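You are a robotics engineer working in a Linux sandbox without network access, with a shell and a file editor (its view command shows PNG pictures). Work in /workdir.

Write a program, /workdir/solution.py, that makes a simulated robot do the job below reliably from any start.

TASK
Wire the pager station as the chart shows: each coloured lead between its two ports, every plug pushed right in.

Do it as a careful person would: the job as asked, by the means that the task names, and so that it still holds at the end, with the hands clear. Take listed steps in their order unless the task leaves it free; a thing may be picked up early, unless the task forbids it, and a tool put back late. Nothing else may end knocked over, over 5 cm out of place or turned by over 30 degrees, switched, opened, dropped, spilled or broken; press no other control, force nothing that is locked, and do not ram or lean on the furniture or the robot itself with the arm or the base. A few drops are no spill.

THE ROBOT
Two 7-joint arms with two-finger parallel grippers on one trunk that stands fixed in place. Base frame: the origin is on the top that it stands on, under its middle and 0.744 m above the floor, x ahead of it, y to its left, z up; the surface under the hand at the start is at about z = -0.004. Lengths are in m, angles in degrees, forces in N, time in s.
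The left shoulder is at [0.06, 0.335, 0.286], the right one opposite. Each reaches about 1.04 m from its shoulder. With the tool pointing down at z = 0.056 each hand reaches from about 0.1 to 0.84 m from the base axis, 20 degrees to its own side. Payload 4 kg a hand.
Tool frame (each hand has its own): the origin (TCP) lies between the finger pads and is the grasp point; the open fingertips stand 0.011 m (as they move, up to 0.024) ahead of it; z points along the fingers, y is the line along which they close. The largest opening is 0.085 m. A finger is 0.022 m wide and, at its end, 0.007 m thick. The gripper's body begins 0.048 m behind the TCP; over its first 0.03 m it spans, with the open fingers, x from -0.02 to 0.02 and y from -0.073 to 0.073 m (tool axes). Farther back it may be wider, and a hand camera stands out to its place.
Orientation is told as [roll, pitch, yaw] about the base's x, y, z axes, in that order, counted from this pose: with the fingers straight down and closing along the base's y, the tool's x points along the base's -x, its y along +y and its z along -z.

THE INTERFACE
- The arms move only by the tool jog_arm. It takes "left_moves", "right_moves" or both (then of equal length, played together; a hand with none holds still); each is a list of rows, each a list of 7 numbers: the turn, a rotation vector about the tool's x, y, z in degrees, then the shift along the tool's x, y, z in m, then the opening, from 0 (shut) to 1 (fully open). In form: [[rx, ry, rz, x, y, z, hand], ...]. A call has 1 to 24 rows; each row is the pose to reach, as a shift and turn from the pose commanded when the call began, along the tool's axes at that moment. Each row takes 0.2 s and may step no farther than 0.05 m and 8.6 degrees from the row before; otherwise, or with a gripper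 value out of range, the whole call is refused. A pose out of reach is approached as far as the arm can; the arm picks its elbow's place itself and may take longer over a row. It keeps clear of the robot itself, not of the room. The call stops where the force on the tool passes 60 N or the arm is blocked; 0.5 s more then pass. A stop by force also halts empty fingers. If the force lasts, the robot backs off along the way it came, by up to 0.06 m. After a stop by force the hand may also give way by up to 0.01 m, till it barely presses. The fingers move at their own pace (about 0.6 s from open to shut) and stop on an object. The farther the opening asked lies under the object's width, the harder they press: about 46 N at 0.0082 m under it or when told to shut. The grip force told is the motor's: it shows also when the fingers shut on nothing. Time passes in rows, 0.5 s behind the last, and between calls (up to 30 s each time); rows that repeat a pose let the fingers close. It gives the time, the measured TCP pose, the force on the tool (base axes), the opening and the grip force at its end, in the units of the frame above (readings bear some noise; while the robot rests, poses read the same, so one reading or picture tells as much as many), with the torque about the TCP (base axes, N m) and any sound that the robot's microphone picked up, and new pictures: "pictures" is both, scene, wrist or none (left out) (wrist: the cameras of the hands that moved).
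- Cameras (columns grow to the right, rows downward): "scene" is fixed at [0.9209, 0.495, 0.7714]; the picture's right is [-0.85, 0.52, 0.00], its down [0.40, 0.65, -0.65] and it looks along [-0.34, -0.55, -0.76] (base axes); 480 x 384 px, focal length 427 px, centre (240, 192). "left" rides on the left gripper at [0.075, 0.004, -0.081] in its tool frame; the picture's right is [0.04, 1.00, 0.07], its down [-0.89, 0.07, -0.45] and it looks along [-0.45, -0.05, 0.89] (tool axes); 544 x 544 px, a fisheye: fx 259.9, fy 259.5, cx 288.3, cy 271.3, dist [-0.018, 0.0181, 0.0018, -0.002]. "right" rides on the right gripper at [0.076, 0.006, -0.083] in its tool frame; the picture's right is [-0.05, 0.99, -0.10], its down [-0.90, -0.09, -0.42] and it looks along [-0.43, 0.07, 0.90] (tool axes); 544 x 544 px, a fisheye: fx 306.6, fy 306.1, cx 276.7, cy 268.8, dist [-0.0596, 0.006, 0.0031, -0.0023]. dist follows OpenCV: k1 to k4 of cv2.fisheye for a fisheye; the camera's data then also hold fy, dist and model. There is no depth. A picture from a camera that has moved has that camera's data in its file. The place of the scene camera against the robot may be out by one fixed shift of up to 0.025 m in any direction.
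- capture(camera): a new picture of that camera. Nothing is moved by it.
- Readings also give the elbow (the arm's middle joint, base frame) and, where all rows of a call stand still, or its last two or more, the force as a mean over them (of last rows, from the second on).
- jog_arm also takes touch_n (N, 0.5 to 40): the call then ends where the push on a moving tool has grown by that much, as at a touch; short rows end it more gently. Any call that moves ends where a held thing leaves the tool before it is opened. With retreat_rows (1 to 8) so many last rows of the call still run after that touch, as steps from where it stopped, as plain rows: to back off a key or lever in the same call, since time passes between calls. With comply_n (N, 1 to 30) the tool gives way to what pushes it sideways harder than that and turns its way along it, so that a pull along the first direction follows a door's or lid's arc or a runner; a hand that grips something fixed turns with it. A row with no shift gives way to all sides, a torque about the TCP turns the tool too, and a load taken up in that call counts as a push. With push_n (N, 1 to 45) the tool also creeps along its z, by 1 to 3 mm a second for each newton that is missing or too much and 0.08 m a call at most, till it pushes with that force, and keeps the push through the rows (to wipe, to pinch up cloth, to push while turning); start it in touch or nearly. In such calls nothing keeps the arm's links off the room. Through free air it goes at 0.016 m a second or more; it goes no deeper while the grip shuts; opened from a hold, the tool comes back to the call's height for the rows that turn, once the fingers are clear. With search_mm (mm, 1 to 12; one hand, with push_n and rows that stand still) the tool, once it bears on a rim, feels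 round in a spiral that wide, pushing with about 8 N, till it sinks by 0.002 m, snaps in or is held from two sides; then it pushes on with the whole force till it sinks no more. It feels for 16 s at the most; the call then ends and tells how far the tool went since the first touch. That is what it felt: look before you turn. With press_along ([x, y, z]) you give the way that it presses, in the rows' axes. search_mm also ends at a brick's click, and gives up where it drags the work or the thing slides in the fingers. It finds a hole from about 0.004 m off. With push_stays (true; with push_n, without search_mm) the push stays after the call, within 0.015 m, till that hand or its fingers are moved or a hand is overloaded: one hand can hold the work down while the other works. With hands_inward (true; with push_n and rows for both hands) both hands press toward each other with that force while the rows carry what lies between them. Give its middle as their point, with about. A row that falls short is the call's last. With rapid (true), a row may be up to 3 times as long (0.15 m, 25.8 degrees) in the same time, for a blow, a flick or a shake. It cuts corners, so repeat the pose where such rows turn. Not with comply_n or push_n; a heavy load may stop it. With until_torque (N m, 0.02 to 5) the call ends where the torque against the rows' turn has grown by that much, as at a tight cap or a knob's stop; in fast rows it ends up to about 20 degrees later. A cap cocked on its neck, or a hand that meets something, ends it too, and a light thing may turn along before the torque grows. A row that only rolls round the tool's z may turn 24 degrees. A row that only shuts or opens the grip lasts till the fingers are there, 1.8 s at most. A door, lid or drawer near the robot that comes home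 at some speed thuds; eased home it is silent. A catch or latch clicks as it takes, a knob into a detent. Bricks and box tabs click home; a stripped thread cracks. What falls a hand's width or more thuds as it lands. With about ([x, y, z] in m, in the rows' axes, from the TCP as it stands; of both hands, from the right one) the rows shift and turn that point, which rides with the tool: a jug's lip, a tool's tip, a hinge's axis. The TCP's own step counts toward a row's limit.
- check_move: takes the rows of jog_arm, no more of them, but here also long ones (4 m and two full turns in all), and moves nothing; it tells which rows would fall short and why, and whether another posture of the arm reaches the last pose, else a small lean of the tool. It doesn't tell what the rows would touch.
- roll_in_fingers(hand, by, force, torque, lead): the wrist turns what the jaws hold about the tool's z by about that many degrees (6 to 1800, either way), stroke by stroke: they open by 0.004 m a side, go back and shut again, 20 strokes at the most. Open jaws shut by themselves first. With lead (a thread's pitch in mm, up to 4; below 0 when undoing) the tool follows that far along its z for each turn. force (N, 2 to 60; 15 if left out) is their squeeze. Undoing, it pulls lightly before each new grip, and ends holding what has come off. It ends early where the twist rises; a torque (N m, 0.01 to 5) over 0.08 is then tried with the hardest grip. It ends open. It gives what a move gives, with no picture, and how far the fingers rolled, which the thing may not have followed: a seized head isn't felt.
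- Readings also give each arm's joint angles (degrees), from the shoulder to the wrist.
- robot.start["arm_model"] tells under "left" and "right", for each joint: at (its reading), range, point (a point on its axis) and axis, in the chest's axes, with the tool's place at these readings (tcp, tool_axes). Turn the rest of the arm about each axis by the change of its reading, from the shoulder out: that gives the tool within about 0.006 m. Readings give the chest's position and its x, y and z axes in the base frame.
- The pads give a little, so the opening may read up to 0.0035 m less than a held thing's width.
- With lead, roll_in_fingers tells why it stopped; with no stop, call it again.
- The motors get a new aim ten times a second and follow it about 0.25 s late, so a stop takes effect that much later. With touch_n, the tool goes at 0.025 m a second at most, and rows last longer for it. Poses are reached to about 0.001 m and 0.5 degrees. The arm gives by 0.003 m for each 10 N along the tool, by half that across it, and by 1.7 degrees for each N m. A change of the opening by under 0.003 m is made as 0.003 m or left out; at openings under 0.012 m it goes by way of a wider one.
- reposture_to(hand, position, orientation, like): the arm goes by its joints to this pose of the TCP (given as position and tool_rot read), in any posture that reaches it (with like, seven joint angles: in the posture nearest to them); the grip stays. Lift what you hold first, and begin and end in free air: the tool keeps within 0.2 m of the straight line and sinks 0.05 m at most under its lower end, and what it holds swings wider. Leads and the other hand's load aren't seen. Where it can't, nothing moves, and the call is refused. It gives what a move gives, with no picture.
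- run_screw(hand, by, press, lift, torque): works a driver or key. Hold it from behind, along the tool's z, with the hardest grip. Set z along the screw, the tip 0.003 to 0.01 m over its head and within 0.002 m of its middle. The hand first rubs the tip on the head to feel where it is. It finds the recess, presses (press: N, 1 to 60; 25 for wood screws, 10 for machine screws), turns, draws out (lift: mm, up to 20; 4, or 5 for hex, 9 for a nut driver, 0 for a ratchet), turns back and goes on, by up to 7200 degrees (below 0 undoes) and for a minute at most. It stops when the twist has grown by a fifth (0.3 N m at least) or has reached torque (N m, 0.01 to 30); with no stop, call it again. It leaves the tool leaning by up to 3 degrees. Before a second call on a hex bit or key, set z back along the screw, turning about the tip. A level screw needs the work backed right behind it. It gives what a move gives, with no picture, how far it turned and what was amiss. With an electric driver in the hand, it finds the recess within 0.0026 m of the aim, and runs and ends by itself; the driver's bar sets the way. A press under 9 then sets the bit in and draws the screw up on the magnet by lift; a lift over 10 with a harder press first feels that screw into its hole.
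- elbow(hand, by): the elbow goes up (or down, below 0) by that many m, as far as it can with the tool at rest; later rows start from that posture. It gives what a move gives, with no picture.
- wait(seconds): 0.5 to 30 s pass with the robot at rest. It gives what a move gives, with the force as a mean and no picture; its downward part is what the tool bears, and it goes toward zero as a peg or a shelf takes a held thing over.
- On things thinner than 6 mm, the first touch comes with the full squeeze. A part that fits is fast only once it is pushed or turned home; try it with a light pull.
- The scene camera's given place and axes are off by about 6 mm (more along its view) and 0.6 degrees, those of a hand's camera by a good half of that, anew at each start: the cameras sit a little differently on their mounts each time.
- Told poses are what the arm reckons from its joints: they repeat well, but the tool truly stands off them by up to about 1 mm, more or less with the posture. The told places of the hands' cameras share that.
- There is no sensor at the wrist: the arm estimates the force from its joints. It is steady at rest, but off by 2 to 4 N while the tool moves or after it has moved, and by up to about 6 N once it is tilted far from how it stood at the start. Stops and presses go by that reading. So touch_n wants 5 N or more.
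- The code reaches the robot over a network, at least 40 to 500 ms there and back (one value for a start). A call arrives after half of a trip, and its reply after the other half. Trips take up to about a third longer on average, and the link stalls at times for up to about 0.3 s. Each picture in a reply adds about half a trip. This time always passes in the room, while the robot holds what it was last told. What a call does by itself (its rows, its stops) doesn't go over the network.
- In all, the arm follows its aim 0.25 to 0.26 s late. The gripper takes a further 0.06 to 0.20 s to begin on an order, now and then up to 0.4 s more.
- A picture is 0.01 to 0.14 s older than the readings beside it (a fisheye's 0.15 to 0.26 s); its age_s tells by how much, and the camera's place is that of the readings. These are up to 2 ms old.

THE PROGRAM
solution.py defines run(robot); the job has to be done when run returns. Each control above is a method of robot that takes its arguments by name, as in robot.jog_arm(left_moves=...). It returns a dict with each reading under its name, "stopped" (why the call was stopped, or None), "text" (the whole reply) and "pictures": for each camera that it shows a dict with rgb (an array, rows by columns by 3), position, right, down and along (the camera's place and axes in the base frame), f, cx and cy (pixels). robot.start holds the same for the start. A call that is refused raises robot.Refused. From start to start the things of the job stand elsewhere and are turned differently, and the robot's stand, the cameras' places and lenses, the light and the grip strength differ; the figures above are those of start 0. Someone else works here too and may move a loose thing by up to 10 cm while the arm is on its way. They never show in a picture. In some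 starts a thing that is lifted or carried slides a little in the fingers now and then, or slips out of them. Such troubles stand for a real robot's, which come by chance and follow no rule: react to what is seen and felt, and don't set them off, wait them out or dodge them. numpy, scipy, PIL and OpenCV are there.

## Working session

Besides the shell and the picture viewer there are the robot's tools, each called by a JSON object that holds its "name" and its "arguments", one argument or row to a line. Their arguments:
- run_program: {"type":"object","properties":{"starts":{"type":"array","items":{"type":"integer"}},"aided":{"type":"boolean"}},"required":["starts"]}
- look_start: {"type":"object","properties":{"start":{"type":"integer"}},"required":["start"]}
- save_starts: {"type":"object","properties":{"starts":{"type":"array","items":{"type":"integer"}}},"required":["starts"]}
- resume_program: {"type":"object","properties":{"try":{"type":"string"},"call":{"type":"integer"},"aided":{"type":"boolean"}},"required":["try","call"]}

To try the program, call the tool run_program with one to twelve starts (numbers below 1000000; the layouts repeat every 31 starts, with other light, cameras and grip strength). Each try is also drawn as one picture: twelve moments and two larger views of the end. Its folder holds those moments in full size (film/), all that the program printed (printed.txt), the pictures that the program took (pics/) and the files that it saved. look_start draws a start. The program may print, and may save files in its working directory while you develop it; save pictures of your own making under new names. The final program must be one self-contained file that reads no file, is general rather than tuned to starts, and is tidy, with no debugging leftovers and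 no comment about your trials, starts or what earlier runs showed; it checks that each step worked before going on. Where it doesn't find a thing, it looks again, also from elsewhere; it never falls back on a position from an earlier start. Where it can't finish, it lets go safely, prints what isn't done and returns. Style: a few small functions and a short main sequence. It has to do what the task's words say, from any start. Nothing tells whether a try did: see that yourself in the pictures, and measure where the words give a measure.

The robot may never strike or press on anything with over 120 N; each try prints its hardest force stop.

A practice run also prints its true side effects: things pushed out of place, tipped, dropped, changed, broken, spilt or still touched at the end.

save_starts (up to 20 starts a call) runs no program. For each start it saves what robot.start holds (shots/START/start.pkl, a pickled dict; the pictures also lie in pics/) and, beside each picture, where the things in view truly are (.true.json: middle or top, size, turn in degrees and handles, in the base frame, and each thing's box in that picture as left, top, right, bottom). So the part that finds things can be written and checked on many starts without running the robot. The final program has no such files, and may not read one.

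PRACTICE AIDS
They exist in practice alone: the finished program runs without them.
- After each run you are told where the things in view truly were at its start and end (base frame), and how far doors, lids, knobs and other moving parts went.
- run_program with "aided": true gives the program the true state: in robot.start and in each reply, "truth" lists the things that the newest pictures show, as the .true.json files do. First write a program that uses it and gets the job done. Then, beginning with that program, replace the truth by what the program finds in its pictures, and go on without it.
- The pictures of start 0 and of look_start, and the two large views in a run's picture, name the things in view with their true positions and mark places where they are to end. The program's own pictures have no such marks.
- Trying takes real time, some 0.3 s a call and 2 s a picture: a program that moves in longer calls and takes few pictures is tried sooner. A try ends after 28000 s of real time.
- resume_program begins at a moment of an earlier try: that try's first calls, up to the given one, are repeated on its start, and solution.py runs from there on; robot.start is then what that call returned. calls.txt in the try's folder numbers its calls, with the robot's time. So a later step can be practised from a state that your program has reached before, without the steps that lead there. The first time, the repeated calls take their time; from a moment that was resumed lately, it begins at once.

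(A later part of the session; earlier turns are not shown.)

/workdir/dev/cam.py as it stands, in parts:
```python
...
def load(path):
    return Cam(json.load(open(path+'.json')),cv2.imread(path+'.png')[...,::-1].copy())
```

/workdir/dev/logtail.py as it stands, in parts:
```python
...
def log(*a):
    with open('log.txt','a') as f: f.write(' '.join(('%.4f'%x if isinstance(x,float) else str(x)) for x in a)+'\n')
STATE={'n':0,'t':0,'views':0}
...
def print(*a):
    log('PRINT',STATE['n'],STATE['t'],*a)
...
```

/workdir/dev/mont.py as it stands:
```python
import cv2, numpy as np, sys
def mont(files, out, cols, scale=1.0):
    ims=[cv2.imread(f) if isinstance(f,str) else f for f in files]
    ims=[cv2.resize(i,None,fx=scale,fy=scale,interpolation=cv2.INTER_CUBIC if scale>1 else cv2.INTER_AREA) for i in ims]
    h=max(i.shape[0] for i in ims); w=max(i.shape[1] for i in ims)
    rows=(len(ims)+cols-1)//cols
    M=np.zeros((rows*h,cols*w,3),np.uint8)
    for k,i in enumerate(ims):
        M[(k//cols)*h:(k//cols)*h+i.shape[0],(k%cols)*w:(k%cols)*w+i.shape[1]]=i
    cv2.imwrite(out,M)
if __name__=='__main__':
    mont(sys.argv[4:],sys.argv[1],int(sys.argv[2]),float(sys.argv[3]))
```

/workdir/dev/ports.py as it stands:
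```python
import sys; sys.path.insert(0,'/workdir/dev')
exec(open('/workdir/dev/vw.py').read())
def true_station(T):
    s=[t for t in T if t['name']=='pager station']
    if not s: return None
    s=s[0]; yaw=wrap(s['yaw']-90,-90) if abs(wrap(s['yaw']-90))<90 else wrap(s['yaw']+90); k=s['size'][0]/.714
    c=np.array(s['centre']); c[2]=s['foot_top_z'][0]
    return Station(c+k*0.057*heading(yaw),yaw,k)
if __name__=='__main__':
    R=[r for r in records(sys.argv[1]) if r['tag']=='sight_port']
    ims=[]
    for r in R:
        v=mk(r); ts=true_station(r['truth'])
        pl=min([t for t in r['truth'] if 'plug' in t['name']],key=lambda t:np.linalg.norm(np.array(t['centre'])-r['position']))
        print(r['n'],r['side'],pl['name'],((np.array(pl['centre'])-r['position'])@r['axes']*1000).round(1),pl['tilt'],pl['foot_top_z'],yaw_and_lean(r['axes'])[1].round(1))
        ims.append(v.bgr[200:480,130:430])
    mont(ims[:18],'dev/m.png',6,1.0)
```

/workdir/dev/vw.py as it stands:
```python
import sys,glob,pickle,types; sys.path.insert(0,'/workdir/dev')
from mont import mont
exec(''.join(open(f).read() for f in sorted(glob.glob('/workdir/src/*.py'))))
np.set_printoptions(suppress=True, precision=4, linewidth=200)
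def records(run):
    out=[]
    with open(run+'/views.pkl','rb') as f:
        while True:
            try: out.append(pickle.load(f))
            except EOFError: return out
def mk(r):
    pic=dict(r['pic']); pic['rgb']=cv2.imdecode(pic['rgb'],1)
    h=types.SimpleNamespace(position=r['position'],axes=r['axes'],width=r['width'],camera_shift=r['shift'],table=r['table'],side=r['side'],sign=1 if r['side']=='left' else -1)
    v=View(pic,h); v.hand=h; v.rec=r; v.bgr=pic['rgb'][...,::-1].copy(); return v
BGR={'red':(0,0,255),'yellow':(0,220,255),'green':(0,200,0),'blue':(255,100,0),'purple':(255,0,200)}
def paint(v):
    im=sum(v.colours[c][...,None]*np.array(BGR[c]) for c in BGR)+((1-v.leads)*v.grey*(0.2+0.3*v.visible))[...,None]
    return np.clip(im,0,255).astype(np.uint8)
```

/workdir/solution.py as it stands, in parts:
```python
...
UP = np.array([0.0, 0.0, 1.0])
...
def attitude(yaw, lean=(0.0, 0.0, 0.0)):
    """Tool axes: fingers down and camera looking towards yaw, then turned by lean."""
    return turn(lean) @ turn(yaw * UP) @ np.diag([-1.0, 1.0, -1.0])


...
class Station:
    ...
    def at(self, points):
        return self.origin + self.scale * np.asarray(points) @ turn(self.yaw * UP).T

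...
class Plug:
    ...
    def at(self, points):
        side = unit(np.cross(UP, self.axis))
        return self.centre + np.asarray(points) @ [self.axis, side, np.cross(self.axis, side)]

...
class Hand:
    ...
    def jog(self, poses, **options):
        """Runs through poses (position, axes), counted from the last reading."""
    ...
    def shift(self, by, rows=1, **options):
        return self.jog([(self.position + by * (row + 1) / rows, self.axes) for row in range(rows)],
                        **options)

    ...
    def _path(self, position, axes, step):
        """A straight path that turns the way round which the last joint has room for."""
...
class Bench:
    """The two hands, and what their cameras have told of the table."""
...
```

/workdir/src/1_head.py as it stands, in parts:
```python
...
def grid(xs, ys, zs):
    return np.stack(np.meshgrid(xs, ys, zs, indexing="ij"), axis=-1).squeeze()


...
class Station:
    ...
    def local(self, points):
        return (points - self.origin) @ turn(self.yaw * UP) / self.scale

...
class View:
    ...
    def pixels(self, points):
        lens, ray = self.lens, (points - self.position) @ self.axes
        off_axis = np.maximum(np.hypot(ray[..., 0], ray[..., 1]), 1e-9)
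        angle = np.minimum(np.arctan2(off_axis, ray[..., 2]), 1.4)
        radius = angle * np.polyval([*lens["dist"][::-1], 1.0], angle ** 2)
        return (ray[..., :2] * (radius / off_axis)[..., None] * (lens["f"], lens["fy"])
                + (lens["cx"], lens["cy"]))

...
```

View /workdir/dev/m.png

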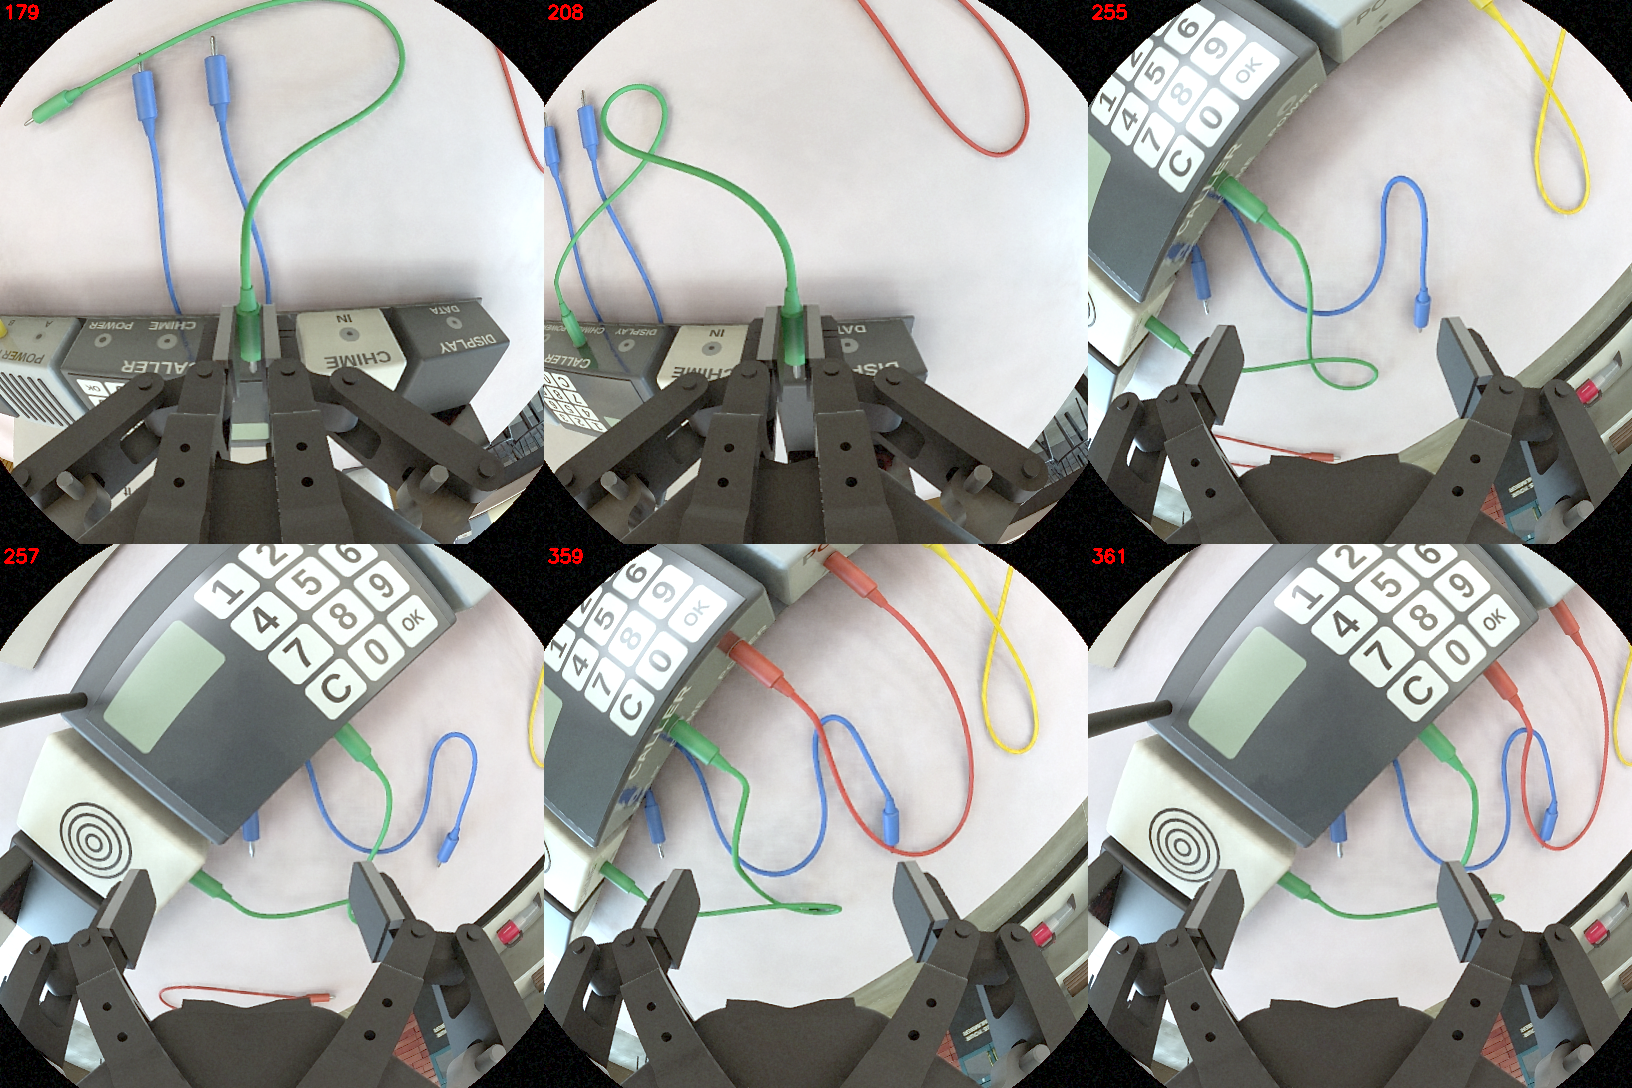

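```bash
cd /workdir && cat > /tmp/a.py <<'E'
import sys; sys.path.insert(0,'/workdir/dev')
__name__='x'
exec(open('/workdir/dev/ports.py').read())
R=records('/workdir/runs/017_start43')
for r in R:
    if r['n'] in (223,253,255,294,357,438,859):
        ts=true_station(r['truth'])
        print(r['n'],[ (t['tilt'],t['foot_top_z'],t['size']) for t in r['truth'] if t['name']=='pager station'])
        for t in r['truth']:
            if t['name']=='blue station lead': print('  ',ts.local(np.array(t['corners'])).round(3).tolist())
            if t['name']=='blue station plug': print('  plug',ts.local(np.array(t['centre'])).round(3))
import json
for s in range(31):
    T=[]
    for f in glob.glob(f'/workdir/shots/{s}/pics/*.true.json'):
        d=json.load(open(f)); T+=d if isinstance(d,list) else d.get('things',d)
    ts=true_station(T); out={}
    for t in T:
        if 'lead' in t['name']:
            c=ts.local(np.array(t['corners'])); i=c[:,0].argsort()[:2]
            if c[i[0],0]<0.005: out[t['name'].split()[0]]=(c[i,0].mean().round(3).item(),c[i,1].mean().round(3).item())
    print(s,out)
E
python3 /tmp/a.py; grep -h -A5 caught runs/017_*/log.txt | grep -e caught -e pulled | tr -s ' ' | paste - - - - | cut -c1-200
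```

```text
223 [(0, [-0.002, 0.119], [0.692, 0.11, 0.12])]
   [[0.136, -0.13, 0.006], [0.132, -0.087, 0.006], [-0.038, -0.102, 0.002], [-0.033, -0.142, 0.002]]
  plug [ 0.156 -0.086  0.006]
  plug [ 0.159 -0.127  0.006]
253 [(0, [-0.002, 0.119], [0.692, 0.11, 0.12])]
   [[0.138, -0.057, 0.018], [0.077, -0.016, 0.025], [-0.025, -0.115, 0.002], [0.002, -0.148, 0.004]]
  plug [ 0.155 -0.071  0.009]
  plug [ 0.019 -0.164  0.008]
255 [(0, [-0.002, 0.119], [0.692, 0.11, 0.12])]
   [[0.138, -0.057, 0.018], [0.077, -0.016, 0.025], [-0.025, -0.115, 0.002], [0.002, -0.148, 0.004]]
  plug [ 0.155 -0.071  0.009]
  plug [ 0.019 -0.164  0.008]
294 [(0, [-0.002, 0.119], [0.692, 0.11, 0.12])]
   [[0.127, -0.054, 0.014], [0.069, -0.032, 0.017], [-0.024, -0.114, 0.002], [0.002, -0.147, 0.004]]
  plug [ 0.145 -0.068  0.008]
  plug [ 0.02  -0.163  0.008]
357 [(0, [-0.002, 0.118], [0.692, 0.11, 0.12])]
   [[0.131, -0.037, 0.013], [0.076, -0.022, 0.018], [-0.024, -0.114, 0.002], [0.002, -0.147, 0.004]]
  plug [ 0.15  -0.051  0.008]
  plug [ 0.019 -0.164  0.008]
438 [(0, [-0.002, 0.119], [0.692, 0.11, 0.12])]
   [[0.132, -0.035, 0.013], [0.077, -0.02, 0.019], [-0.024, -0.114, 0.002], [0.001, -0.149, 0.004]]
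  plug [ 0.152 -0.048  0.008]
  plug [ 0.017 -0.165  0.008]
859 [(0, [-0.002, 0.118], [0.692, 0.11, 0.12])]
   [[0.134, -0.036, 0.017], [0.079, -0.022, 0.022], [-0.025, -0.114, 0.002], [-0.0, -0.149, 0.004]]
  plug [ 0.154 -0.047  0.009]
  plug [ 0.016 -0.166  0.008]
0 {'yellow': (-0.022, 0.206)}
caught [0.1517 0.3464 0.1098] [-2.7 1. -4. ]	pulled [-6.8 -0.4 -4.7]	pulled [-13.5 -0.7 -7.7]	pulled [-0.8 1.5 -0.9]
caught [ 0.1468 -0.0878 0.0631] [-3.3 -1.3 -0.4]	pulled [-14.5 -5.2 -9.6]	caught [ 0.1529 -0.0774 0.311 ] [-1.8 -3.1 -3.3]	pulled [ 0.5 -4.1 -1.2]
caught [ 0.1138 -0.1407 0.0486] [-2.9 0.3 -1.4]	pulled [-1.6 -0.3 0.3]	pulled [-1.3 -0.3 -0.5]	pulled [-0.3 -0.4 -1.6]
caught [0.149 0.1713 0.0656] [-2. 0.1 -3. ]	pulled [-0.9 -0.9 -1.9]	pulled [-1. 2.2 -3. ]	pulled [ 0. 0.8 -3.3]
caught [ 0.1671 -0.3038 0.0935] [-1.7 0.5 0.1]	pulled [-2.1 0.3 0.2]	pulled [-1.2 -0.9 0. ]	pulled [ 0.4 -0.5 0.4]
caught [ 0.1316 -0.166 0.0539] [-2.5 -2.6 -2.2]	pulled [-8.5 -0.1 -7.7]	pulled [ 1.5 -1.6 -4.1]	pulled [ 2. -2.2 -2.1]
caught [ 0.107 -0.2157 0.0513] [-4.4 0.1 -1.1]	pulled [-10.7 -1. -6. ]	pulled [-2. -0.9 -0.1]	pulled [-3. -1.7 -2.7]Traceback (most recent call last):
  File "/tmp/a.py", line 20, in <module>
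    c=ts.local(np.array(t['corners'])); i=c[:,0].argsort()[:2]
      ^^^^^^^^
AttributeError: 'NoneType' object has no attribute 'local'
```

```bash
cd /workdir && ls shots/1 shots/1/pics shots/2/pics; cat > /tmp/a.py <<'E'
import sys; sys.path.insert(0,'/workdir/dev')
__name__='x'
exec(open('/workdir/dev/ports.py').read())
import json
for s in list(range(34))+[62,63]:
    T=[]
    for f in glob.glob(f'/workdir/shots/{s}/pics/*.true.json'):
        d=json.load(open(f)); T+=d if isinstance(d,list) else d.get('things',d)
    ts=true_station(T); out={}
    if not ts: print(s,None); continue
    for t in T:
        if 'lead' in t['name']:
            c=ts.local(np.array(t['corners'])); i=c[:,0].argsort()[:2]
            if c[i[0],0]<0.005: out[t['name'].split()[0]]=(c[i,0].mean().round(3).item(),c[i,1].mean().round(3).item())
    print(s,out)
for run in sorted(glob.glob('/workdir/runs/017*')):
    T=sum([r['truth'] for r in records(run)[:2]],[]); ts=true_station(T); out={}
    if not ts: print(run,None); continue
    for t in T:
        if 'lead' in t['name']:
            c=ts.local(np.array(t['corners'])); i=c[:,0].argsort()[:2]
            if c[i[0],0]<0.005: out[t['name'].split()[0]]=(c[i,0].mean().round(3).item(),c[i,1].mean().round(3).item())
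    print(run[-7:],out)
E
python3 /tmp/a.py; grep -c caught runs/017_*/log.txt
```

```text
shots/1:
pics
start.pkl

shots/1/pics:
000_left.json
000_left.png
000_left.true.json
000_right.json
000_right.png
000_right.true.json
000_scene.json
000_scene.png
000_scene.true.json

shots/2/pics:
000_left.json
000_left.png
000_left.true.json
000_right.json
000_right.png
000_right.true.json
000_scene.json
000_scene.png
000_scene.true.json
0 {'yellow': (-0.022, 0.206)}
1 None
2 None
3 {}
4 None
5 None
6 {'red': (0.009, -0.42)}
7 {}
8 None
9 {'blue': (-0.01, -0.307), 'yellow': (-0.02, 0.301)}
10 {'green': (-0.057, -0.154)}
11 {}
12 {'blue': (-0.042, -0.122), 'yellow': (-0.039, 0.151), 'purple': (-0.031, 0.339)}
13 {'blue': (-0.007, -0.181)}
14 {'blue': (-0.02, -0.16), 'red': (-0.002, -0.291), 'yellow': (0.007, 0.106)}
15 {}
16 {}
17 {'green': (-0.038, -0.044), 'red': (0.001, -0.248), 'yellow': (-0.023, 0.209)}
18 None
19 {'yellow': (-0.049, 0.231), 'purple': (-0.004, 0.266)}
20 {}
21 {'yellow': (-0.004, 0.304)}
22 {'blue': (-0.062, -0.152)}
23 {}
24 {'yellow': (-0.043, 0.218), 'purple': (-0.007, 0.428)}
25 {'blue': (-0.026, -0.297), 'green': (0.005, -0.065)}
26 {'blue': (-0.084, -0.225)}
27 None
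28 {'blue': (-0.035, -0.337), 'yellow': (-0.01, 0.283)}
29 {'blue': (-0.007, -0.163)}
30 {'purple': (0.003, 0.394)}
31 {'yellow': (-0.022, 0.206)}
32 {'yellow': (-0.079, 0.106)}
33 {'blue': (-0.02, -0.028), 'purple': (-0.038, 0.05)}
62 {'yellow': (-0.022, 0.206)}
63 {'yellow': (-0.079, 0.106)}
start36 {}
start43 {'blue': (-0.042, -0.122), 'yellow': (-0.039, 0.151), 'purple': (-0.031, 0.339)}
start48 {'green': (-0.038, -0.044), 'red': (0.001, -0.248), 'yellow': (-0.023, 0.209)}
start51 {}
start53 {'blue': (-0.062, -0.152)}
start56 {'blue': (-0.026, -0.297), 'green': (0.005, -0.065)}
start57 {'blue': (-0.084, -0.225)}
start61 {'purple': (0.003, 0.394)}
runs/017_start36/log.txt:0
runs/017_start43/log.txt:3
runs/017_start48/log.txt:3
runs/017_start51/log.txt:0
runs/017_start53/log.txt:1
runs/017_start56/log.txt:0
runs/017_start57/log.txt:1
runs/017_start61/log.txt:0
```

```bash
cd /workdir && sed -n '234,241p' runs/017_start43/calls.txt | cut -c1-200; grep "^223 " runs/017_start43/states.txt | cut -c1-700
cat src/*.py dev/logtail.py > solution.py; cat >> solution.py <<'E'
ST=Station(np.array([0.4822,0.0096,-0.0022]),2.414,0.971)
def peek(robot,hand,tag):
    r=robot.capture(camera='scene'); cv2.imwrite('s_%03d.png'%STATE['n'],r['pictures']['scene']['rgb'][...,::-1])
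    o=[]
    for t in r['truth']:
        if t['name']=='blue station lead': c=ST.local(np.array(t['corners'])); o.append(c[c[:,0].argmin()].round(3))
        if t['name']=='blue station plug' and t['centre'][2]<0.03: o.append(ST.local(np.array(t['centre'])).round(3))
        if t['name']=='pager station': o.append((t['centre'],t['yaw'],t['tilt']))
    log(tag,STATE['n'],ST.local(hand.position).round(3),hand.force,*o)
def run(robot):
    b=Bench(robot); h=b.right; h.opening=0; b.left.opening=0
    axes=attitude(ST.yaw,-30*ST.along)
    peek(robot,h,'start')
    pts=[h.position,ST.at([0.2,-0.088,0.135]),ST.at([0.32,-0.088,0.21]),ST.at([0.35,-0.088,0.23])]
    for a,c,n in zip(pts,pts[1:],(4,8,2)):
        for k in range(1,n+1):
            r=h.jog(h._path(a+(c-a)*k/n,axes,0.04),touch_n=25)
            peek(robot,h,str(r['stopped'])[:30])
            if r['stopped']: return
E
```

```text
234 579.6 s jog_arm
235 582.0 s jog_arm
236 584.1 s jog_arm
237 588.2 s jog_arm
238 589.4 s jog_arm
239 596.1 s jog_arm
240 598.0 s jog_arm
241 599.1 s jog_arm
```

{"name": "resume_program", "arguments": {
  "try": "017_start43",
  "call": 236,
  "aided": true
}}

```text
start 43: the program ran to its end; ended at 603 s after 23 calls; force stops 0; side effects: ps station is still touched; ps blue lead a is still touched; picture: runs/018_start43/film.png
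truly, at the start (base frame, m): blue station lead middle [0.526, -0.104, 0.001]; blue station plug middle [0.638, -0.07, 0.004], turned 97.0 degrees; blue station plug middle [0.642, -0.11, 0.004], turned 96.0 degrees; green station lead middle [0.603, -0.111, 0.002]; green station plug middle [0.705, -0.058, 0.003], turned -67.0 degrees; green station plug middle [0.721, -0.095, 0.003], turned -66.0 degrees; red station lead middle [0.685, -0.342, 0.001]; red station plug middle [0.751, -0.247, 0.004], turned 132.0 degrees; red station plug middle [0.779, -0.277, 0.004], turned 132.0 degrees; yellow station lead middle [0.516, 0.167, 0.001]; yellow station plug middle [0.623, 0.209, 0.004], turned -77.0 degrees; yellow station plug middle [0.632, 0.171, 0.004], turned -76.0 degrees; purple station lead middle [0.508, 0.352, 0.001]; purple station plug middle [0.612, 0.396, 0.004], turned -78.0 degrees; purple station plug middle [0.62, 0.357, 0.004], turned -87.0 degrees; pager station middle [0.433, 0.006, 0.059], turned 93.0 degrees
truly, at the end (base frame, m): blue station lead middle [0.607, -0.084, 0.056]; blue station plug middle [0.789, -0.064, 0.157], turned 13.0 degrees; blue station plug middle [0.539, -0.149, 0.006], turned 50.0 degrees; green station lead middle [0.617, -0.122, 0.028]; green station plug middle [0.515, -0.067, 0.032], turned 93.0 degrees; green station plug middle [0.526, -0.187, 0.032], turned 95.0 degrees; red station lead middle [0.685, -0.342, 0.001]; red station plug middle [0.751, -0.247, 0.004], turned 132.0 degrees; red station plug middle [0.779, -0.277, 0.004], turned 132.0 degrees; yellow station lead middle [0.598, 0.121, 0.011]; yellow station plug middle [0.496, 0.169, 0.032], turned -74.0 degrees; yellow station plug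 middle [0.502, 0.103, 0.032], turned 99.0 degrees; purple station lead middle [0.593, 0.284, 0.013]; purple station plug middle [0.491, 0.221, 0.032], turned 95.0 degrees; purple station plug middle [0.484, 0.304, 0.032], turned 96.0 degrees; pager station middle [0.441, 0.008, 0.058], turned 95.0 degrees
```

```bash
cd /workdir && tr -s ' ' < runs/018_start43/log.txt; python3 - <<'E'
import sys,glob,cv2; sys.path.insert(0,'/workdir/dev')
from mont import mont
fs=sorted(glob.glob('/workdir/runs/018_start43/s_*.png'))
ims=[cv2.resize(cv2.imread(f)[100:250,60:260],None,fx=2,fy=2,interpolation=cv2.INTER_CUBIC) for f in fs[::2]]
mont(ims,'/workdir/dev/m.png',4,1.0)
E
```

```text
start 0 [ 0.147 -0.088 0.063] [-2.4 -0.8 0.6] [-0.036 -0.14 0.002] [ 0.16 -0.13 0.006] ([0.429, 0.006, 0.059], 92.0, 0)
None 1 [ 0.154 -0.088 0.077] [-8.7 -5.1 -3. ] [-0.035 -0.12 0.002] [ 0.16 -0.13 0.006] ([0.429, 0.006, 0.059], 92.0, 0)
None 2 [ 0.168 -0.087 0.095] [-15.3 -6.1 -7.3] [-0.022 -0.147 0.002] [ 0.162 -0.13 0.006] ([0.435, 0.007, 0.059], 94.0, 0)
None 3 [ 0.189 -0.089 0.118] [-12.1 -5.8 -6.4] [-0.004 -0.109 0.002] [ 0.157 -0.135 0.005] ([0.44, 0.008, 0.059], 95.0, 0)
None 4 [ 0.197 -0.088 0.132] [-14.9 -5.1 -9.1] [-0.006 -0.111 0.002] [ 0.15 -0.143 0.005] ([0.44, 0.008, 0.059], 95.0, 0)
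None 5 [ 0.214 -0.087 0.145] [-15.4 -5.5 -9.8] [-0.006 -0.11 0.002] [ 0.143 -0.149 0.005] ([0.44, 0.008, 0.059], 95.0, 0)
None 6 [ 0.23 -0.089 0.155] [-14.1 -6.1 -9.9] [-0.005 -0.11 0.002] [ 0.129 -0.156 0.005] ([0.44, 0.008, 0.059], 95.0, 0)
None 7 [ 0.244 -0.087 0.162] [-15.9 -5.7 -11.2] [-0.005 -0.11 0.002] [ 0.115 -0.161 0.006] ([0.44, 0.008, 0.059], 95.0, 0)
None 8 [ 0.261 -0.088 0.174] [-15.2 -5.7 -10.5] [-0.005 -0.11 0.002] [ 0.093 -0.168 0.006] ([0.44, 0.008, 0.059], 95.0, 0)
None 9 [ 0.275 -0.088 0.181] [-14. -5.8 -10.2] [-0.005 -0.11 0.002] [ 0.074 -0.172 0.006] ([0.44, 0.008, 0.059], 95.0, 0)
None 10 [ 0.289 -0.088 0.19 ] [-15.7 -4.8 -10.8] [-0.005 -0.11 0.002] [ 0.059 -0.168 0.007] ([0.44, 0.008, 0.059], 95.0, 0)
stopped in row 1 (right hand): 11 [ 0.3 -0.088 0.178] [-4.8 -4.5 -3.5] [-0.004 -0.109 0.002] [ 0.052 -0.166 0.008] ([0.441, 0.008, 0.058], 95.0, 0)
```

View /workdir/dev/m.png

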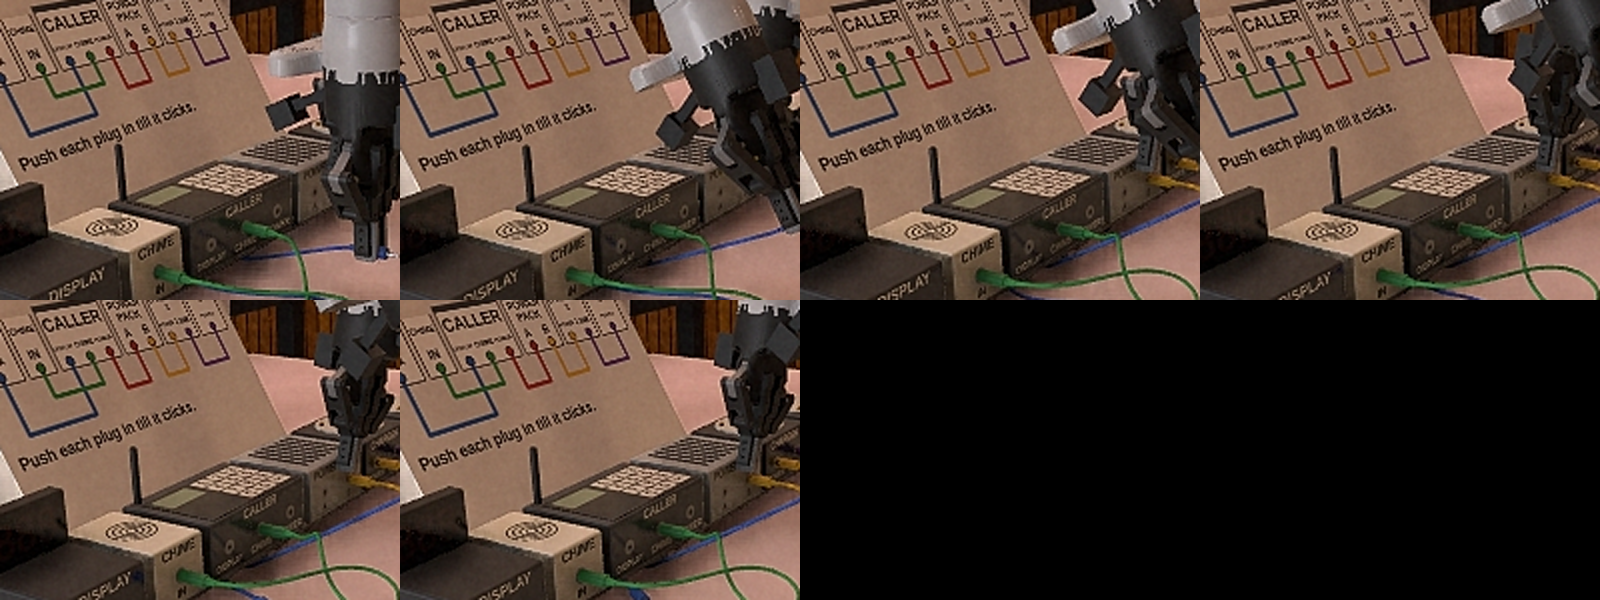

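```bash
cd /workdir && python3 - <<'E'
s=open('solution.py').read()
s=s.replace("pts=[h.position,ST.at([0.2,-0.088,0.135]),ST.at([0.32,-0.088,0.21]),ST.at([0.35,-0.088,0.23])]","pts=[h.position,ST.at([0.145,-0.088,0.045]),ST.at([0.32,-0.088,0.045]),ST.at([0.2,-0.088,0.35])]").replace("(4,8,2)","(1,9,3)")
open('solution.py','w').write(s)
E
```

```text
(no output)
```

{"name": "resume_program", "arguments": {
  "try": "017_start43",
  "call": 236,
  "aided": true
}}

```text
start 43: the program ran to its end; ended at 602 s after 21 calls; force stops 0; side effects: ps station is still touched; ps blue lead a is still touched; picture: runs/019_start43/film.png
truly, at the start (base frame, m): blue station lead middle [0.526, -0.104, 0.001]; blue station plug middle [0.638, -0.07, 0.004], turned 97.0 degrees; blue station plug middle [0.642, -0.11, 0.004], turned 96.0 degrees; green station lead middle [0.603, -0.111, 0.002]; green station plug middle [0.705, -0.058, 0.003], turned -67.0 degrees; green station plug middle [0.721, -0.095, 0.003], turned -66.0 degrees; red station lead middle [0.685, -0.342, 0.001]; red station plug middle [0.751, -0.247, 0.004], turned 132.0 degrees; red station plug middle [0.779, -0.277, 0.004], turned 132.0 degrees; yellow station lead middle [0.516, 0.167, 0.001]; yellow station plug middle [0.623, 0.209, 0.004], turned -77.0 degrees; yellow station plug middle [0.632, 0.171, 0.004], turned -76.0 degrees; purple station lead middle [0.508, 0.352, 0.001]; purple station plug middle [0.612, 0.396, 0.004], turned -78.0 degrees; purple station plug middle [0.62, 0.357, 0.004], turned -87.0 degrees; pager station middle [0.433, 0.006, 0.059], turned 93.0 degrees
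truly, at the end (base frame, m): blue station lead middle [0.61, -0.087, 0.001]; blue station plug middle [0.792, -0.06, 0.01], turned 50.0 degrees; blue station plug middle [0.63, -0.117, 0.003], turned 95.0 degrees; green station lead middle [0.64, -0.11, 0.015]; green station plug middle [0.535, -0.06, 0.032], turned 99.0 degrees; green station plug middle [0.555, -0.179, 0.032], turned 100.0 degrees; red station lead middle [0.685, -0.342, 0.001]; red station plug middle [0.751, -0.247, 0.004], turned 132.0 degrees; red station plug middle [0.779, -0.277, 0.004], turned 132.0 degrees; yellow station lead middle [0.603, 0.127, 0.011]; yellow station plug middle [0.499, 0.174, 0.032], turned -68.0 degrees; yellow station plug middle [0.509, 0.109, 0.032], turned 103.0 degrees; purple station lead middle [0.59, 0.287, 0.013]; purple station plug middle [0.49, 0.225, 0.032], turned 99.0 degrees; pager station middle [0.456, 0.009, 0.058], turned 99.0 degrees; wiring chart middle [0.224, 0.02, 0.131], turned 95.0 degrees
```

```bash
cd /workdir; tr -s ' ' < runs/019_start43/log.txt
```

```text
start 0 [ 0.147 -0.088 0.063] [-2.4 -0.8 0.6] [-0.036 -0.14 0.002] [ 0.16 -0.13 0.006] ([0.429, 0.006, 0.059], 92.0, 0)
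None 1 [ 0.142 -0.088 0.044] [-4.7 -3.8 -1.9] [-0.037 -0.103 0.002] [ 0.155 -0.089 0.03 ] [ 0.16 -0.13 0.006] ([0.429, 0.006, 0.059], 92.0, 0)
None 2 [ 0.161 -0.088 0.044] [-9.4 -4.7 -1. ] [-0.036 -0.12 0.002] [ 0.174 -0.089 0.029] [ 0.16 -0.13 0.006] ([0.429, 0.006, 0.058], 92.0, 0)
None 3 [ 0.178 -0.088 0.042] [-16.5 -5.9 -0.8] [-0.025 -0.121 0.002] [ 0.191 -0.088 0.028] [ 0.162 -0.128 0.006] ([0.435, 0.007, 0.059], 93.0, 0)
None 4 [ 0.2 -0.088 0.044] [-21.4 -5.8 -1.5] [-0.01 -0.15 0.002] [ 0.214 -0.089 0.029] [ 0.166 -0.125 0.006] ([0.443, 0.008, 0.059], 95.0, 0)
None 5 [ 0.223 -0.087 0.046] [-21.8 -6.2 -1.9] [ 0.005 -0.149 0.002] [ 0.236 -0.088 0.031] [ 0.167 -0.126 0.006] ([0.447, 0.008, 0.059], 97.0, 0)
None 6 [ 0.241 -0.088 0.045] [-25. -7.1 -1.7] [ 0.013 -0.103 0.002] [ 0.254 -0.089 0.03 ] [ 0.163 -0.128 0.005] ([0.449, 0.009, 0.059], 97.0, 0)
None 7 [ 0.264 -0.089 0.047] [-20.5 -5.4 -2.7] [ 0.017 -0.102 0.002] [ 0.158 -0.131 0.005] ([0.452, 0.009, 0.059], 98.0, 0)
None 8 [ 0.277 -0.087 0.044] [-27.5 -7.6 -2.1] [ 0.017 -0.102 0.002] [ 0.29 -0.088 0.029] [ 0.157 -0.132 0.005] ([0.452, 0.009, 0.059], 98.0, 0)
None 9 [ 0.3 -0.089 0.035] [-17.2 -6.1 -2.5] [ 0.02 -0.101 0.002] [ 0.315 -0.089 0.027] [ 0.147 -0.136 0.005] ([0.454, 0.009, 0.059], 99.0, 0)
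stopped in row 1 (right hand): 10 [ 0.304 -0.084 0.028] [-12.3 -5.7 3.9] [ 0.022 -0.102 0.002] [ 0.316 -0.085 0.013] [ 0.147 -0.137 0.005] ([0.456, 0.009, 0.058], 99.0, 0)
```

```bash
cd /workdir && cat > /tmp/a.py <<'E'
import sys; sys.path.insert(0,'/workdir/dev')
__name__='x'
exec(open('/workdir/dev/ports.py').read())
R=records('/workdir/runs/017_start43')
ims=[]
for r in R:
    if r['n'] in (179,208,311,339,370,372):
        v=mk(r); ts=true_station(r['truth'])
        P=ts.at(grid(0.0,np.arange(-0.07,-0.19,-0.00015),np.arange(0.02,-0.02,-0.00015))).transpose(1,0,2)
        px=np.float32(v.pixels(P)); im=cv2.remap(v.bgr,px[...,0],px[...,1],cv2.INTER_CUBIC)
        im=(255*np.clip(im/np.percentile(v.bgr,85,axis=(0,1)),0,1)**0.6).astype(np.uint8).copy()
        cv2.putText(im,str(r['n'])+str(ts.local(v.position).round(2)),(3,18),0,0.6,(0,0,255),2); ims.append(im)
mont(ims[:6],'/workdir/dev/m.png',2,1.0)
E
python3 /tmp/a.py
```

```text
(no output)
```

View /workdir/dev/m.png

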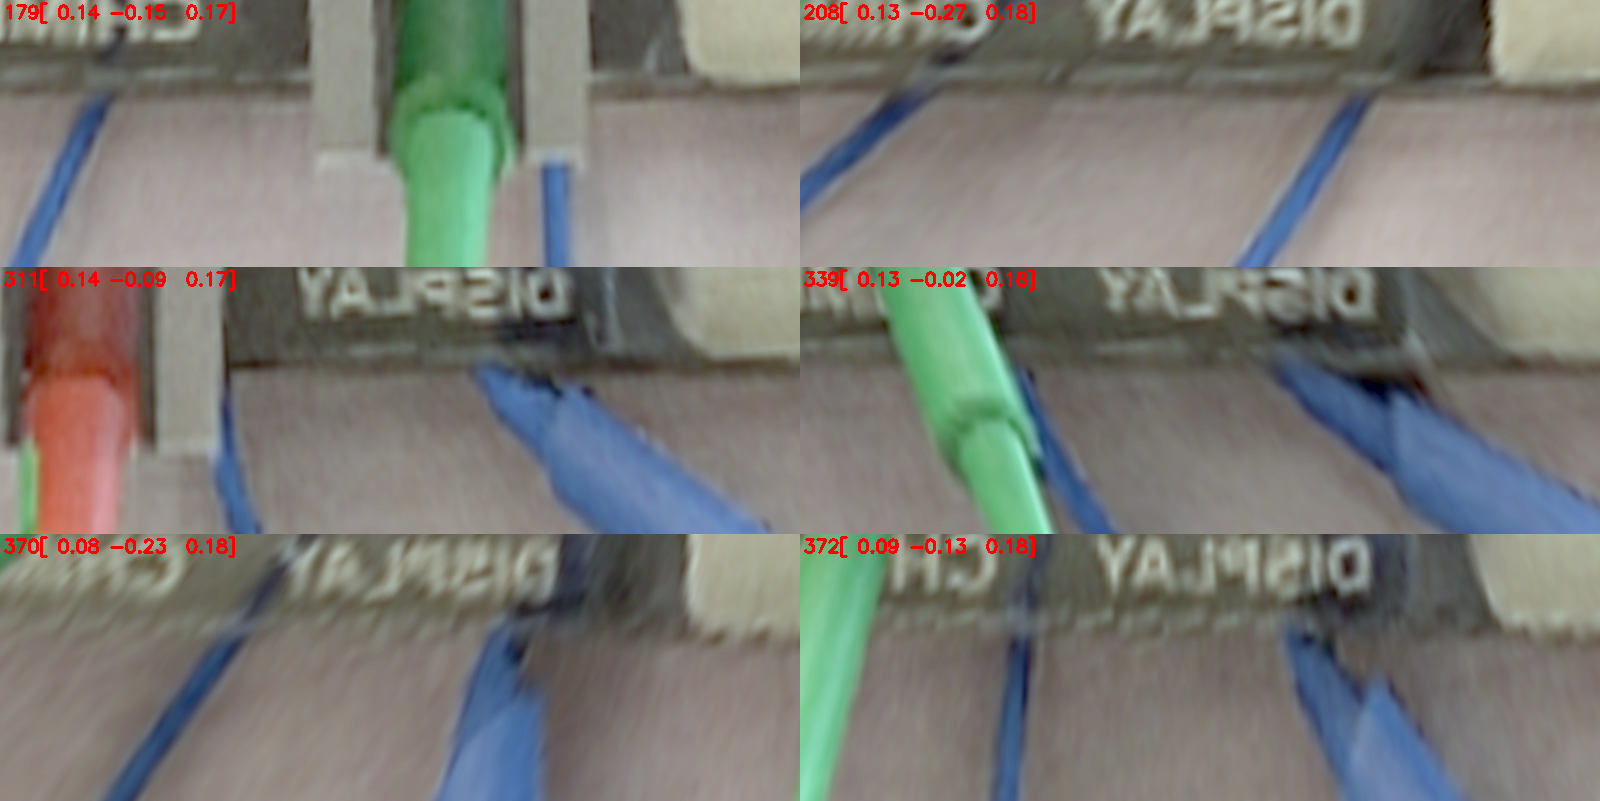

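```bash
cd /workdir && cat src/*.py dev/logtail.py > /tmp/base.py; cat >> /tmp/base.py <<'E'
ST=Station(np.array([0.4822,0.0096,-0.0022]),2.414,0.971)
def peek(robot,hand,tag=''):
    r=robot.capture(camera='scene'); cv2.imwrite('s_%03d.png'%STATE['n'],r['pictures']['scene']['rgb'][...,::-1])
    o=[]
    for t in r['truth']:
        if t['name']=='blue station lead': c=ST.local(np.array(t['corners'])); o.append(c[c[:,0].argmin()].round(3))
        if t['name']=='blue station plug' and t['centre'][2]<0.015: o.append(ST.local(np.array(t['centre'])).round(3))
        if t['name']=='pager station': o.append((t['centre'],t['yaw'],t['tilt']))
    log(tag,ST.local(hand.position).round(3),hand.force,r['left_wrist_force'],*o)
def go(robot,h,p,n,axes,**o):
    a,c=h.position,ST.at(p)
    for k in range(1,n+1):
        r=h.jog(h._path(a+(c-a)*k/n,axes,0.04)[:24],**o)
        peek(robot,h,str(r['stopped'] or '')[:7])
        if r['stopped']: return False
    return True
E
cp /tmp/base.py solution.py; cat >> solution.py <<'E'
def run(robot):
    b=Bench(robot); h=b.right; h.opening=0; l=b.left; l.opening=0
    axes=attitude(ST.yaw,-30*ST.along)
    go(robot,h,[0.158,-0.088,0.082],1,axes)
    for k in range(4):
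        l.shift(0.004*UP-0.002*ST.outward,rows=2); h.shift(0*UP); peek(robot,h,'lift')
    go(robot,h,[0.24,-0.088,0.12],4,axes,touch_n=25)
E
```

```text
(no output)
```

{"name": "resume_program", "arguments": {
  "try": "017_start43",
  "call": 236,
  "aided": true
}}

```text
start 43: the program crashed; ended at 586 s after 2 calls; force stops 0; side effects: ps station is still touched; ps blue lead a is still touched; picture: runs/020_start43/film.png
truly, at the start (base frame, m): blue station lead middle [0.526, -0.104, 0.001]; blue station plug middle [0.638, -0.07, 0.004], turned 97.0 degrees; blue station plug middle [0.642, -0.11, 0.004], turned 96.0 degrees; green station lead middle [0.603, -0.111, 0.002]; green station plug middle [0.705, -0.058, 0.003], turned -67.0 degrees; green station plug middle [0.721, -0.095, 0.003], turned -66.0 degrees; red station lead middle [0.685, -0.342, 0.001]; red station plug middle [0.751, -0.247, 0.004], turned 132.0 degrees; red station plug middle [0.779, -0.277, 0.004], turned 132.0 degrees; yellow station lead middle [0.516, 0.167, 0.001]; yellow station plug middle [0.623, 0.209, 0.004], turned -77.0 degrees; yellow station plug middle [0.632, 0.171, 0.004], turned -76.0 degrees; purple station lead middle [0.508, 0.352, 0.001]; purple station plug middle [0.612, 0.396, 0.004], turned -78.0 degrees; purple station plug middle [0.62, 0.357, 0.004], turned -87.0 degrees; pager station middle [0.433, 0.006, 0.059], turned 93.0 degrees
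truly, at the end (base frame, m): blue station lead middle [0.532, -0.107, 0.01]; blue station plug middle [0.646, -0.069, 0.06], turned 13.0 degrees; blue station plug middle [0.643, -0.11, 0.004], turned 97.0 degrees; green station lead middle [0.599, -0.133, 0.017]; green station plug middle [0.499, -0.073, 0.032], turned 91.0 degrees; green station plug middle [0.504, -0.193, 0.032], turned 92.0 degrees; red station lead middle [0.685, -0.342, 0.001]; red station plug middle [0.751, -0.247, 0.004], turned 132.0 degrees; red station plug middle [0.779, -0.277, 0.004], turned 132.0 degrees; yellow station lead middle [0.594, 0.116, 0.012]; yellow station plug middle [0.492, 0.163, 0.032], turned -67.0 degrees; yellow station plug middle [0.495, 0.098, 0.032], turned 95.0 degrees; purple station lead middle [0.593, 0.281, 0.013]; purple station plug middle [0.49, 0.216, 0.032], turned 92.0 degrees; purple station plug middle [0.487, 0.299, 0.032], turned 94.0 degrees; pager station middle [0.429, 0.006, 0.059], turned 92.0 degrees
Traceback (most recent call last):
  File "solution.py", line 1116, in run
    go(robot,h,[0.158,-0.088,0.082],1,axes)
    ~~^^^^^^^^^^^^^^^^^^^^^^^^^^^^^^^^^^^^^
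  File "solution.py", line 1110, in go
    peek(robot,h,str(r['stopped'] or '')[:7])
    ~~~~^^^^^^^^^^^^^^^^^^^^^^^^^^^^^^^^^^^^^
  File "solution.py", line 1105, in peek
    log(tag,ST.local(hand.position).round(3),hand.force,r['left_wrist_force'],*o)
                                                        ~^^^^^^^^^^^^^^^^^^^^
KeyError: 'left_wrist_force'
```

```bash
cd /workdir; tr -s ' ' < runs/020_start43/log.txt
```

```text
bash: runs/020_start43/log.txt: No such file or directory
```

```bash
cd /workdir && sed -i "s/r\['left_wrist_force'\]/STATE['reply']['left_wrist_force']/" /tmp/base.py solution.py
```

```text
(no output)
```

{"name": "resume_program", "arguments": {
  "try": "017_start43",
  "call": 236,
  "aided": true
}}

```text
start 43: the program ran to its end; ended at 601 s after 22 calls; force stops 0; side effects: ps station is still touched; ps blue lead a is still touched; picture: runs/021_start43/film.png
truly, at the start (base frame, m): blue station lead middle [0.526, -0.104, 0.001]; blue station plug middle [0.638, -0.07, 0.004], turned 97.0 degrees; blue station plug middle [0.642, -0.11, 0.004], turned 96.0 degrees; green station lead middle [0.603, -0.111, 0.002]; green station plug middle [0.705, -0.058, 0.003], turned -67.0 degrees; green station plug middle [0.721, -0.095, 0.003], turned -66.0 degrees; red station lead middle [0.685, -0.342, 0.001]; red station plug middle [0.751, -0.247, 0.004], turned 132.0 degrees; red station plug middle [0.779, -0.277, 0.004], turned 132.0 degrees; yellow station lead middle [0.516, 0.167, 0.001]; yellow station plug middle [0.623, 0.209, 0.004], turned -77.0 degrees; yellow station plug middle [0.632, 0.171, 0.004], turned -76.0 degrees; purple station lead middle [0.508, 0.352, 0.001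]; purple station plug middle [0.612, 0.396, 0.004], turned -78.0 degrees; purple station plug middle [0.62, 0.357, 0.004], turned -87.0 degrees; pager station middle [0.433, 0.006, 0.059], turned 93.0 degrees
truly, at the end (base frame, m): blue station lead middle [0.563, -0.097, 0.027]; blue station plug middle [0.731, -0.066, 0.099], turned 13.0 degrees; blue station plug middle [0.587, -0.142, 0.003], turned 88.0 degrees; green station lead middle [0.599, -0.134, 0.02]; green station plug middle [0.499, -0.073, 0.033], turned 90.0 degrees; green station plug middle [0.504, -0.193, 0.033], turned 92.0 degrees; red station lead middle [0.685, -0.342, 0.001]; red station plug middle [0.751, -0.247, 0.004], turned 132.0 degrees; red station plug middle [0.779, -0.277, 0.004], turned 132.0 degrees; yellow station lead middle [0.593, 0.116, 0.012]; yellow station plug middle [0.492, 0.163, 0.033], turned -60.0 degrees; yellow station plug middle [0.494, 0.098, 0.032], turned 95.0 degrees; purple station lead middle [0.593, 0.281, 0.013]; purple station plug middle [0.49, 0.216, 0.033], turned 92.0 degrees; pager station middle [0.429, 0.006, 0.059], turned 92.0 degrees; wiring chart middle [0.224, 0.02, 0.131], turned 95.0 degrees
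```

```bash
cd /workdir; tr -s ' ' < runs/021_start43/log.txt
```

```text
 [ 0.152 -0.087 0.078] [-8.5 -5.1 -3.9] [1.3, 0.1, 0.2] [-0.034 -0.116 0.002] [ 0.16 -0.13 0.006] ([0.429, 0.006, 0.059], 92.0, 0)
lift [ 0.152 -0.087 0.078] [-8.4 -5.1 -3.9] [4.3, 2.4, -2.9] [-0.034 -0.116 0.002] [ 0.16 -0.13 0.006] ([0.429, 0.006, 0.059], 92.0, 0)
lift [ 0.154 -0.087 0.08 ] [-6.7 -5. -2.5] [7.9, 0.2, -4.8] [-0.034 -0.12 0.002] [ 0.16 -0.13 0.006] ([0.429, 0.006, 0.059], 92.0, 0)
lift [ 0.154 -0.087 0.08 ] [-6.6 -5. -2.5] [10.6, 0.8, -6.4] [-0.034 -0.12 0.002] [ 0.16 -0.13 0.006] ([0.429, 0.006, 0.059], 92.0, 1)
lift [ 0.156 -0.087 0.081] [-4.9 -5. -1.5] [12.8, 1.5, -6.7] [-0.031 -0.119 0.002] [ 0.159 -0.13 0.006] ([0.429, 0.006, 0.059], 92.0, 0)
 [ 0.174 -0.088 0.089] [-6.7 -4.3 -2.2] [12.4, 1.6, -6.6] [-0.02 -0.111 0.002] [ 0.15 -0.135 0.006] ([0.429, 0.006, 0.059], 92.0, 0)
 [ 0.198 -0.088 0.101] [-7.4 -4.8 -3.8] [12.5, 1.5, -6.6] [-0.018 -0.109 0.002] [ 0.14 -0.145 0.005] ([0.429, 0.006, 0.059], 92.0, 0)
 [ 0.218 -0.088 0.11 ] [-7.4 -4.6 -4.3] [12.3, 1.6, -6.4] [-0.018 -0.109 0.002] [ 0.124 -0.153 0.005] ([0.429, 0.006, 0.059], 92.0, 0)
 [ 0.239 -0.088 0.118] [-9.7 -4.7 -4. ] [12.4, 1.5, -6.1] [-0.02 -0.112 0.002] [ 0.101 -0.161 0.005] ([0.429, 0.006, 0.059], 92.0, 0)
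```

```bash
cd /workdir && cp /tmp/base.py solution.py; cat >> solution.py <<'E'
def run(robot):
    b=Bench(robot); h=b.right; h.opening=0; l=b.left; l.opening=0
    axes=attitude(ST.yaw,-10*ST.along)
    go(robot,h,[0.152,-0.088,0.035],1,axes)
    for k in range(4):
        l.shift(0.003*UP-0.002*ST.outward,rows=2)
    for r,a in ((0.16,0),(0.165,-15),(0.17,-30),(0.175,-45),(0.18,-55),(0.19,-60),(0.2,-60),(0.21,-45),(0.22,-30),(0.23,-15),(0.24,0)):
        if not go(robot,h,[r*np.cos(np.radians(a)),-0.1+r*np.sin(np.radians(a)),0.04],1,attitude(ST.yaw+a),touch_n=25): break
E
```

```text
(no output)
```

{"name": "resume_program", "arguments": {
  "try": "017_start43",
  "call": 236,
  "aided": true
}}

```text
start 43: the program ran to its end; ended at 616 s after 28 calls; force stops 0; side effects: ps station is still touched; ps blue lead a is still touched; picture: runs/022_start43/film.png
truly, at the start (base frame, m): blue station lead middle [0.526, -0.104, 0.001]; blue station plug middle [0.638, -0.07, 0.004], turned 97.0 degrees; blue station plug middle [0.642, -0.11, 0.004], turned 96.0 degrees; green station lead middle [0.603, -0.111, 0.002]; green station plug middle [0.705, -0.058, 0.003], turned -67.0 degrees; green station plug middle [0.721, -0.095, 0.003], turned -66.0 degrees; red station lead middle [0.685, -0.342, 0.001]; red station plug middle [0.751, -0.247, 0.004], turned 132.0 degrees; red station plug middle [0.779, -0.277, 0.004], turned 132.0 degrees; yellow station lead middle [0.516, 0.167, 0.001]; yellow station plug middle [0.623, 0.209, 0.004], turned -77.0 degrees; yellow station plug middle [0.632, 0.171, 0.004], turned -76.0 degrees; purple station lead middle [0.508, 0.352, 0.001]; purple station plug middle [0.612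, 0.396, 0.004], turned -78.0 degrees; purple station plug middle [0.62, 0.357, 0.004], turned -87.0 degrees; pager station middle [0.433, 0.006, 0.059], turned 93.0 degrees
truly, at the end (base frame, m): blue station lead middle [0.566, -0.111, 0.005]; blue station plug middle [0.726, -0.084, 0.017], turned 88.0 degrees; blue station plug middle [0.632, -0.123, 0.003], turned 106.0 degrees; green station lead middle [0.598, -0.162, 0.013]; green station plug middle [0.511, -0.074, 0.033], turned 94.0 degrees; green station plug middle [0.521, -0.194, 0.032], turned 95.0 degrees; red station lead middle [0.685, -0.342, 0.001]; red station plug middle [0.751, -0.247, 0.004], turned 132.0 degrees; red station plug middle [0.779, -0.277, 0.004], turned 132.0 degrees; yellow station lead middle [0.596, 0.117, 0.012]; yellow station plug middle [0.493, 0.162, 0.033], turned -63.0 degrees; yellow station plug middle [0.498, 0.097, 0.032], turned 98.0 degrees; purple station lead middle [0.59, 0.28, 0.013]; purple station plug middle [0.488, 0.214, 0.032], turned 94.0 degrees; pager station middle [0.437, 0.002, 0.059], turned 95.0 degrees; wiring chart middle [0.224, 0.02, 0.131], turned 95.0 degrees
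```

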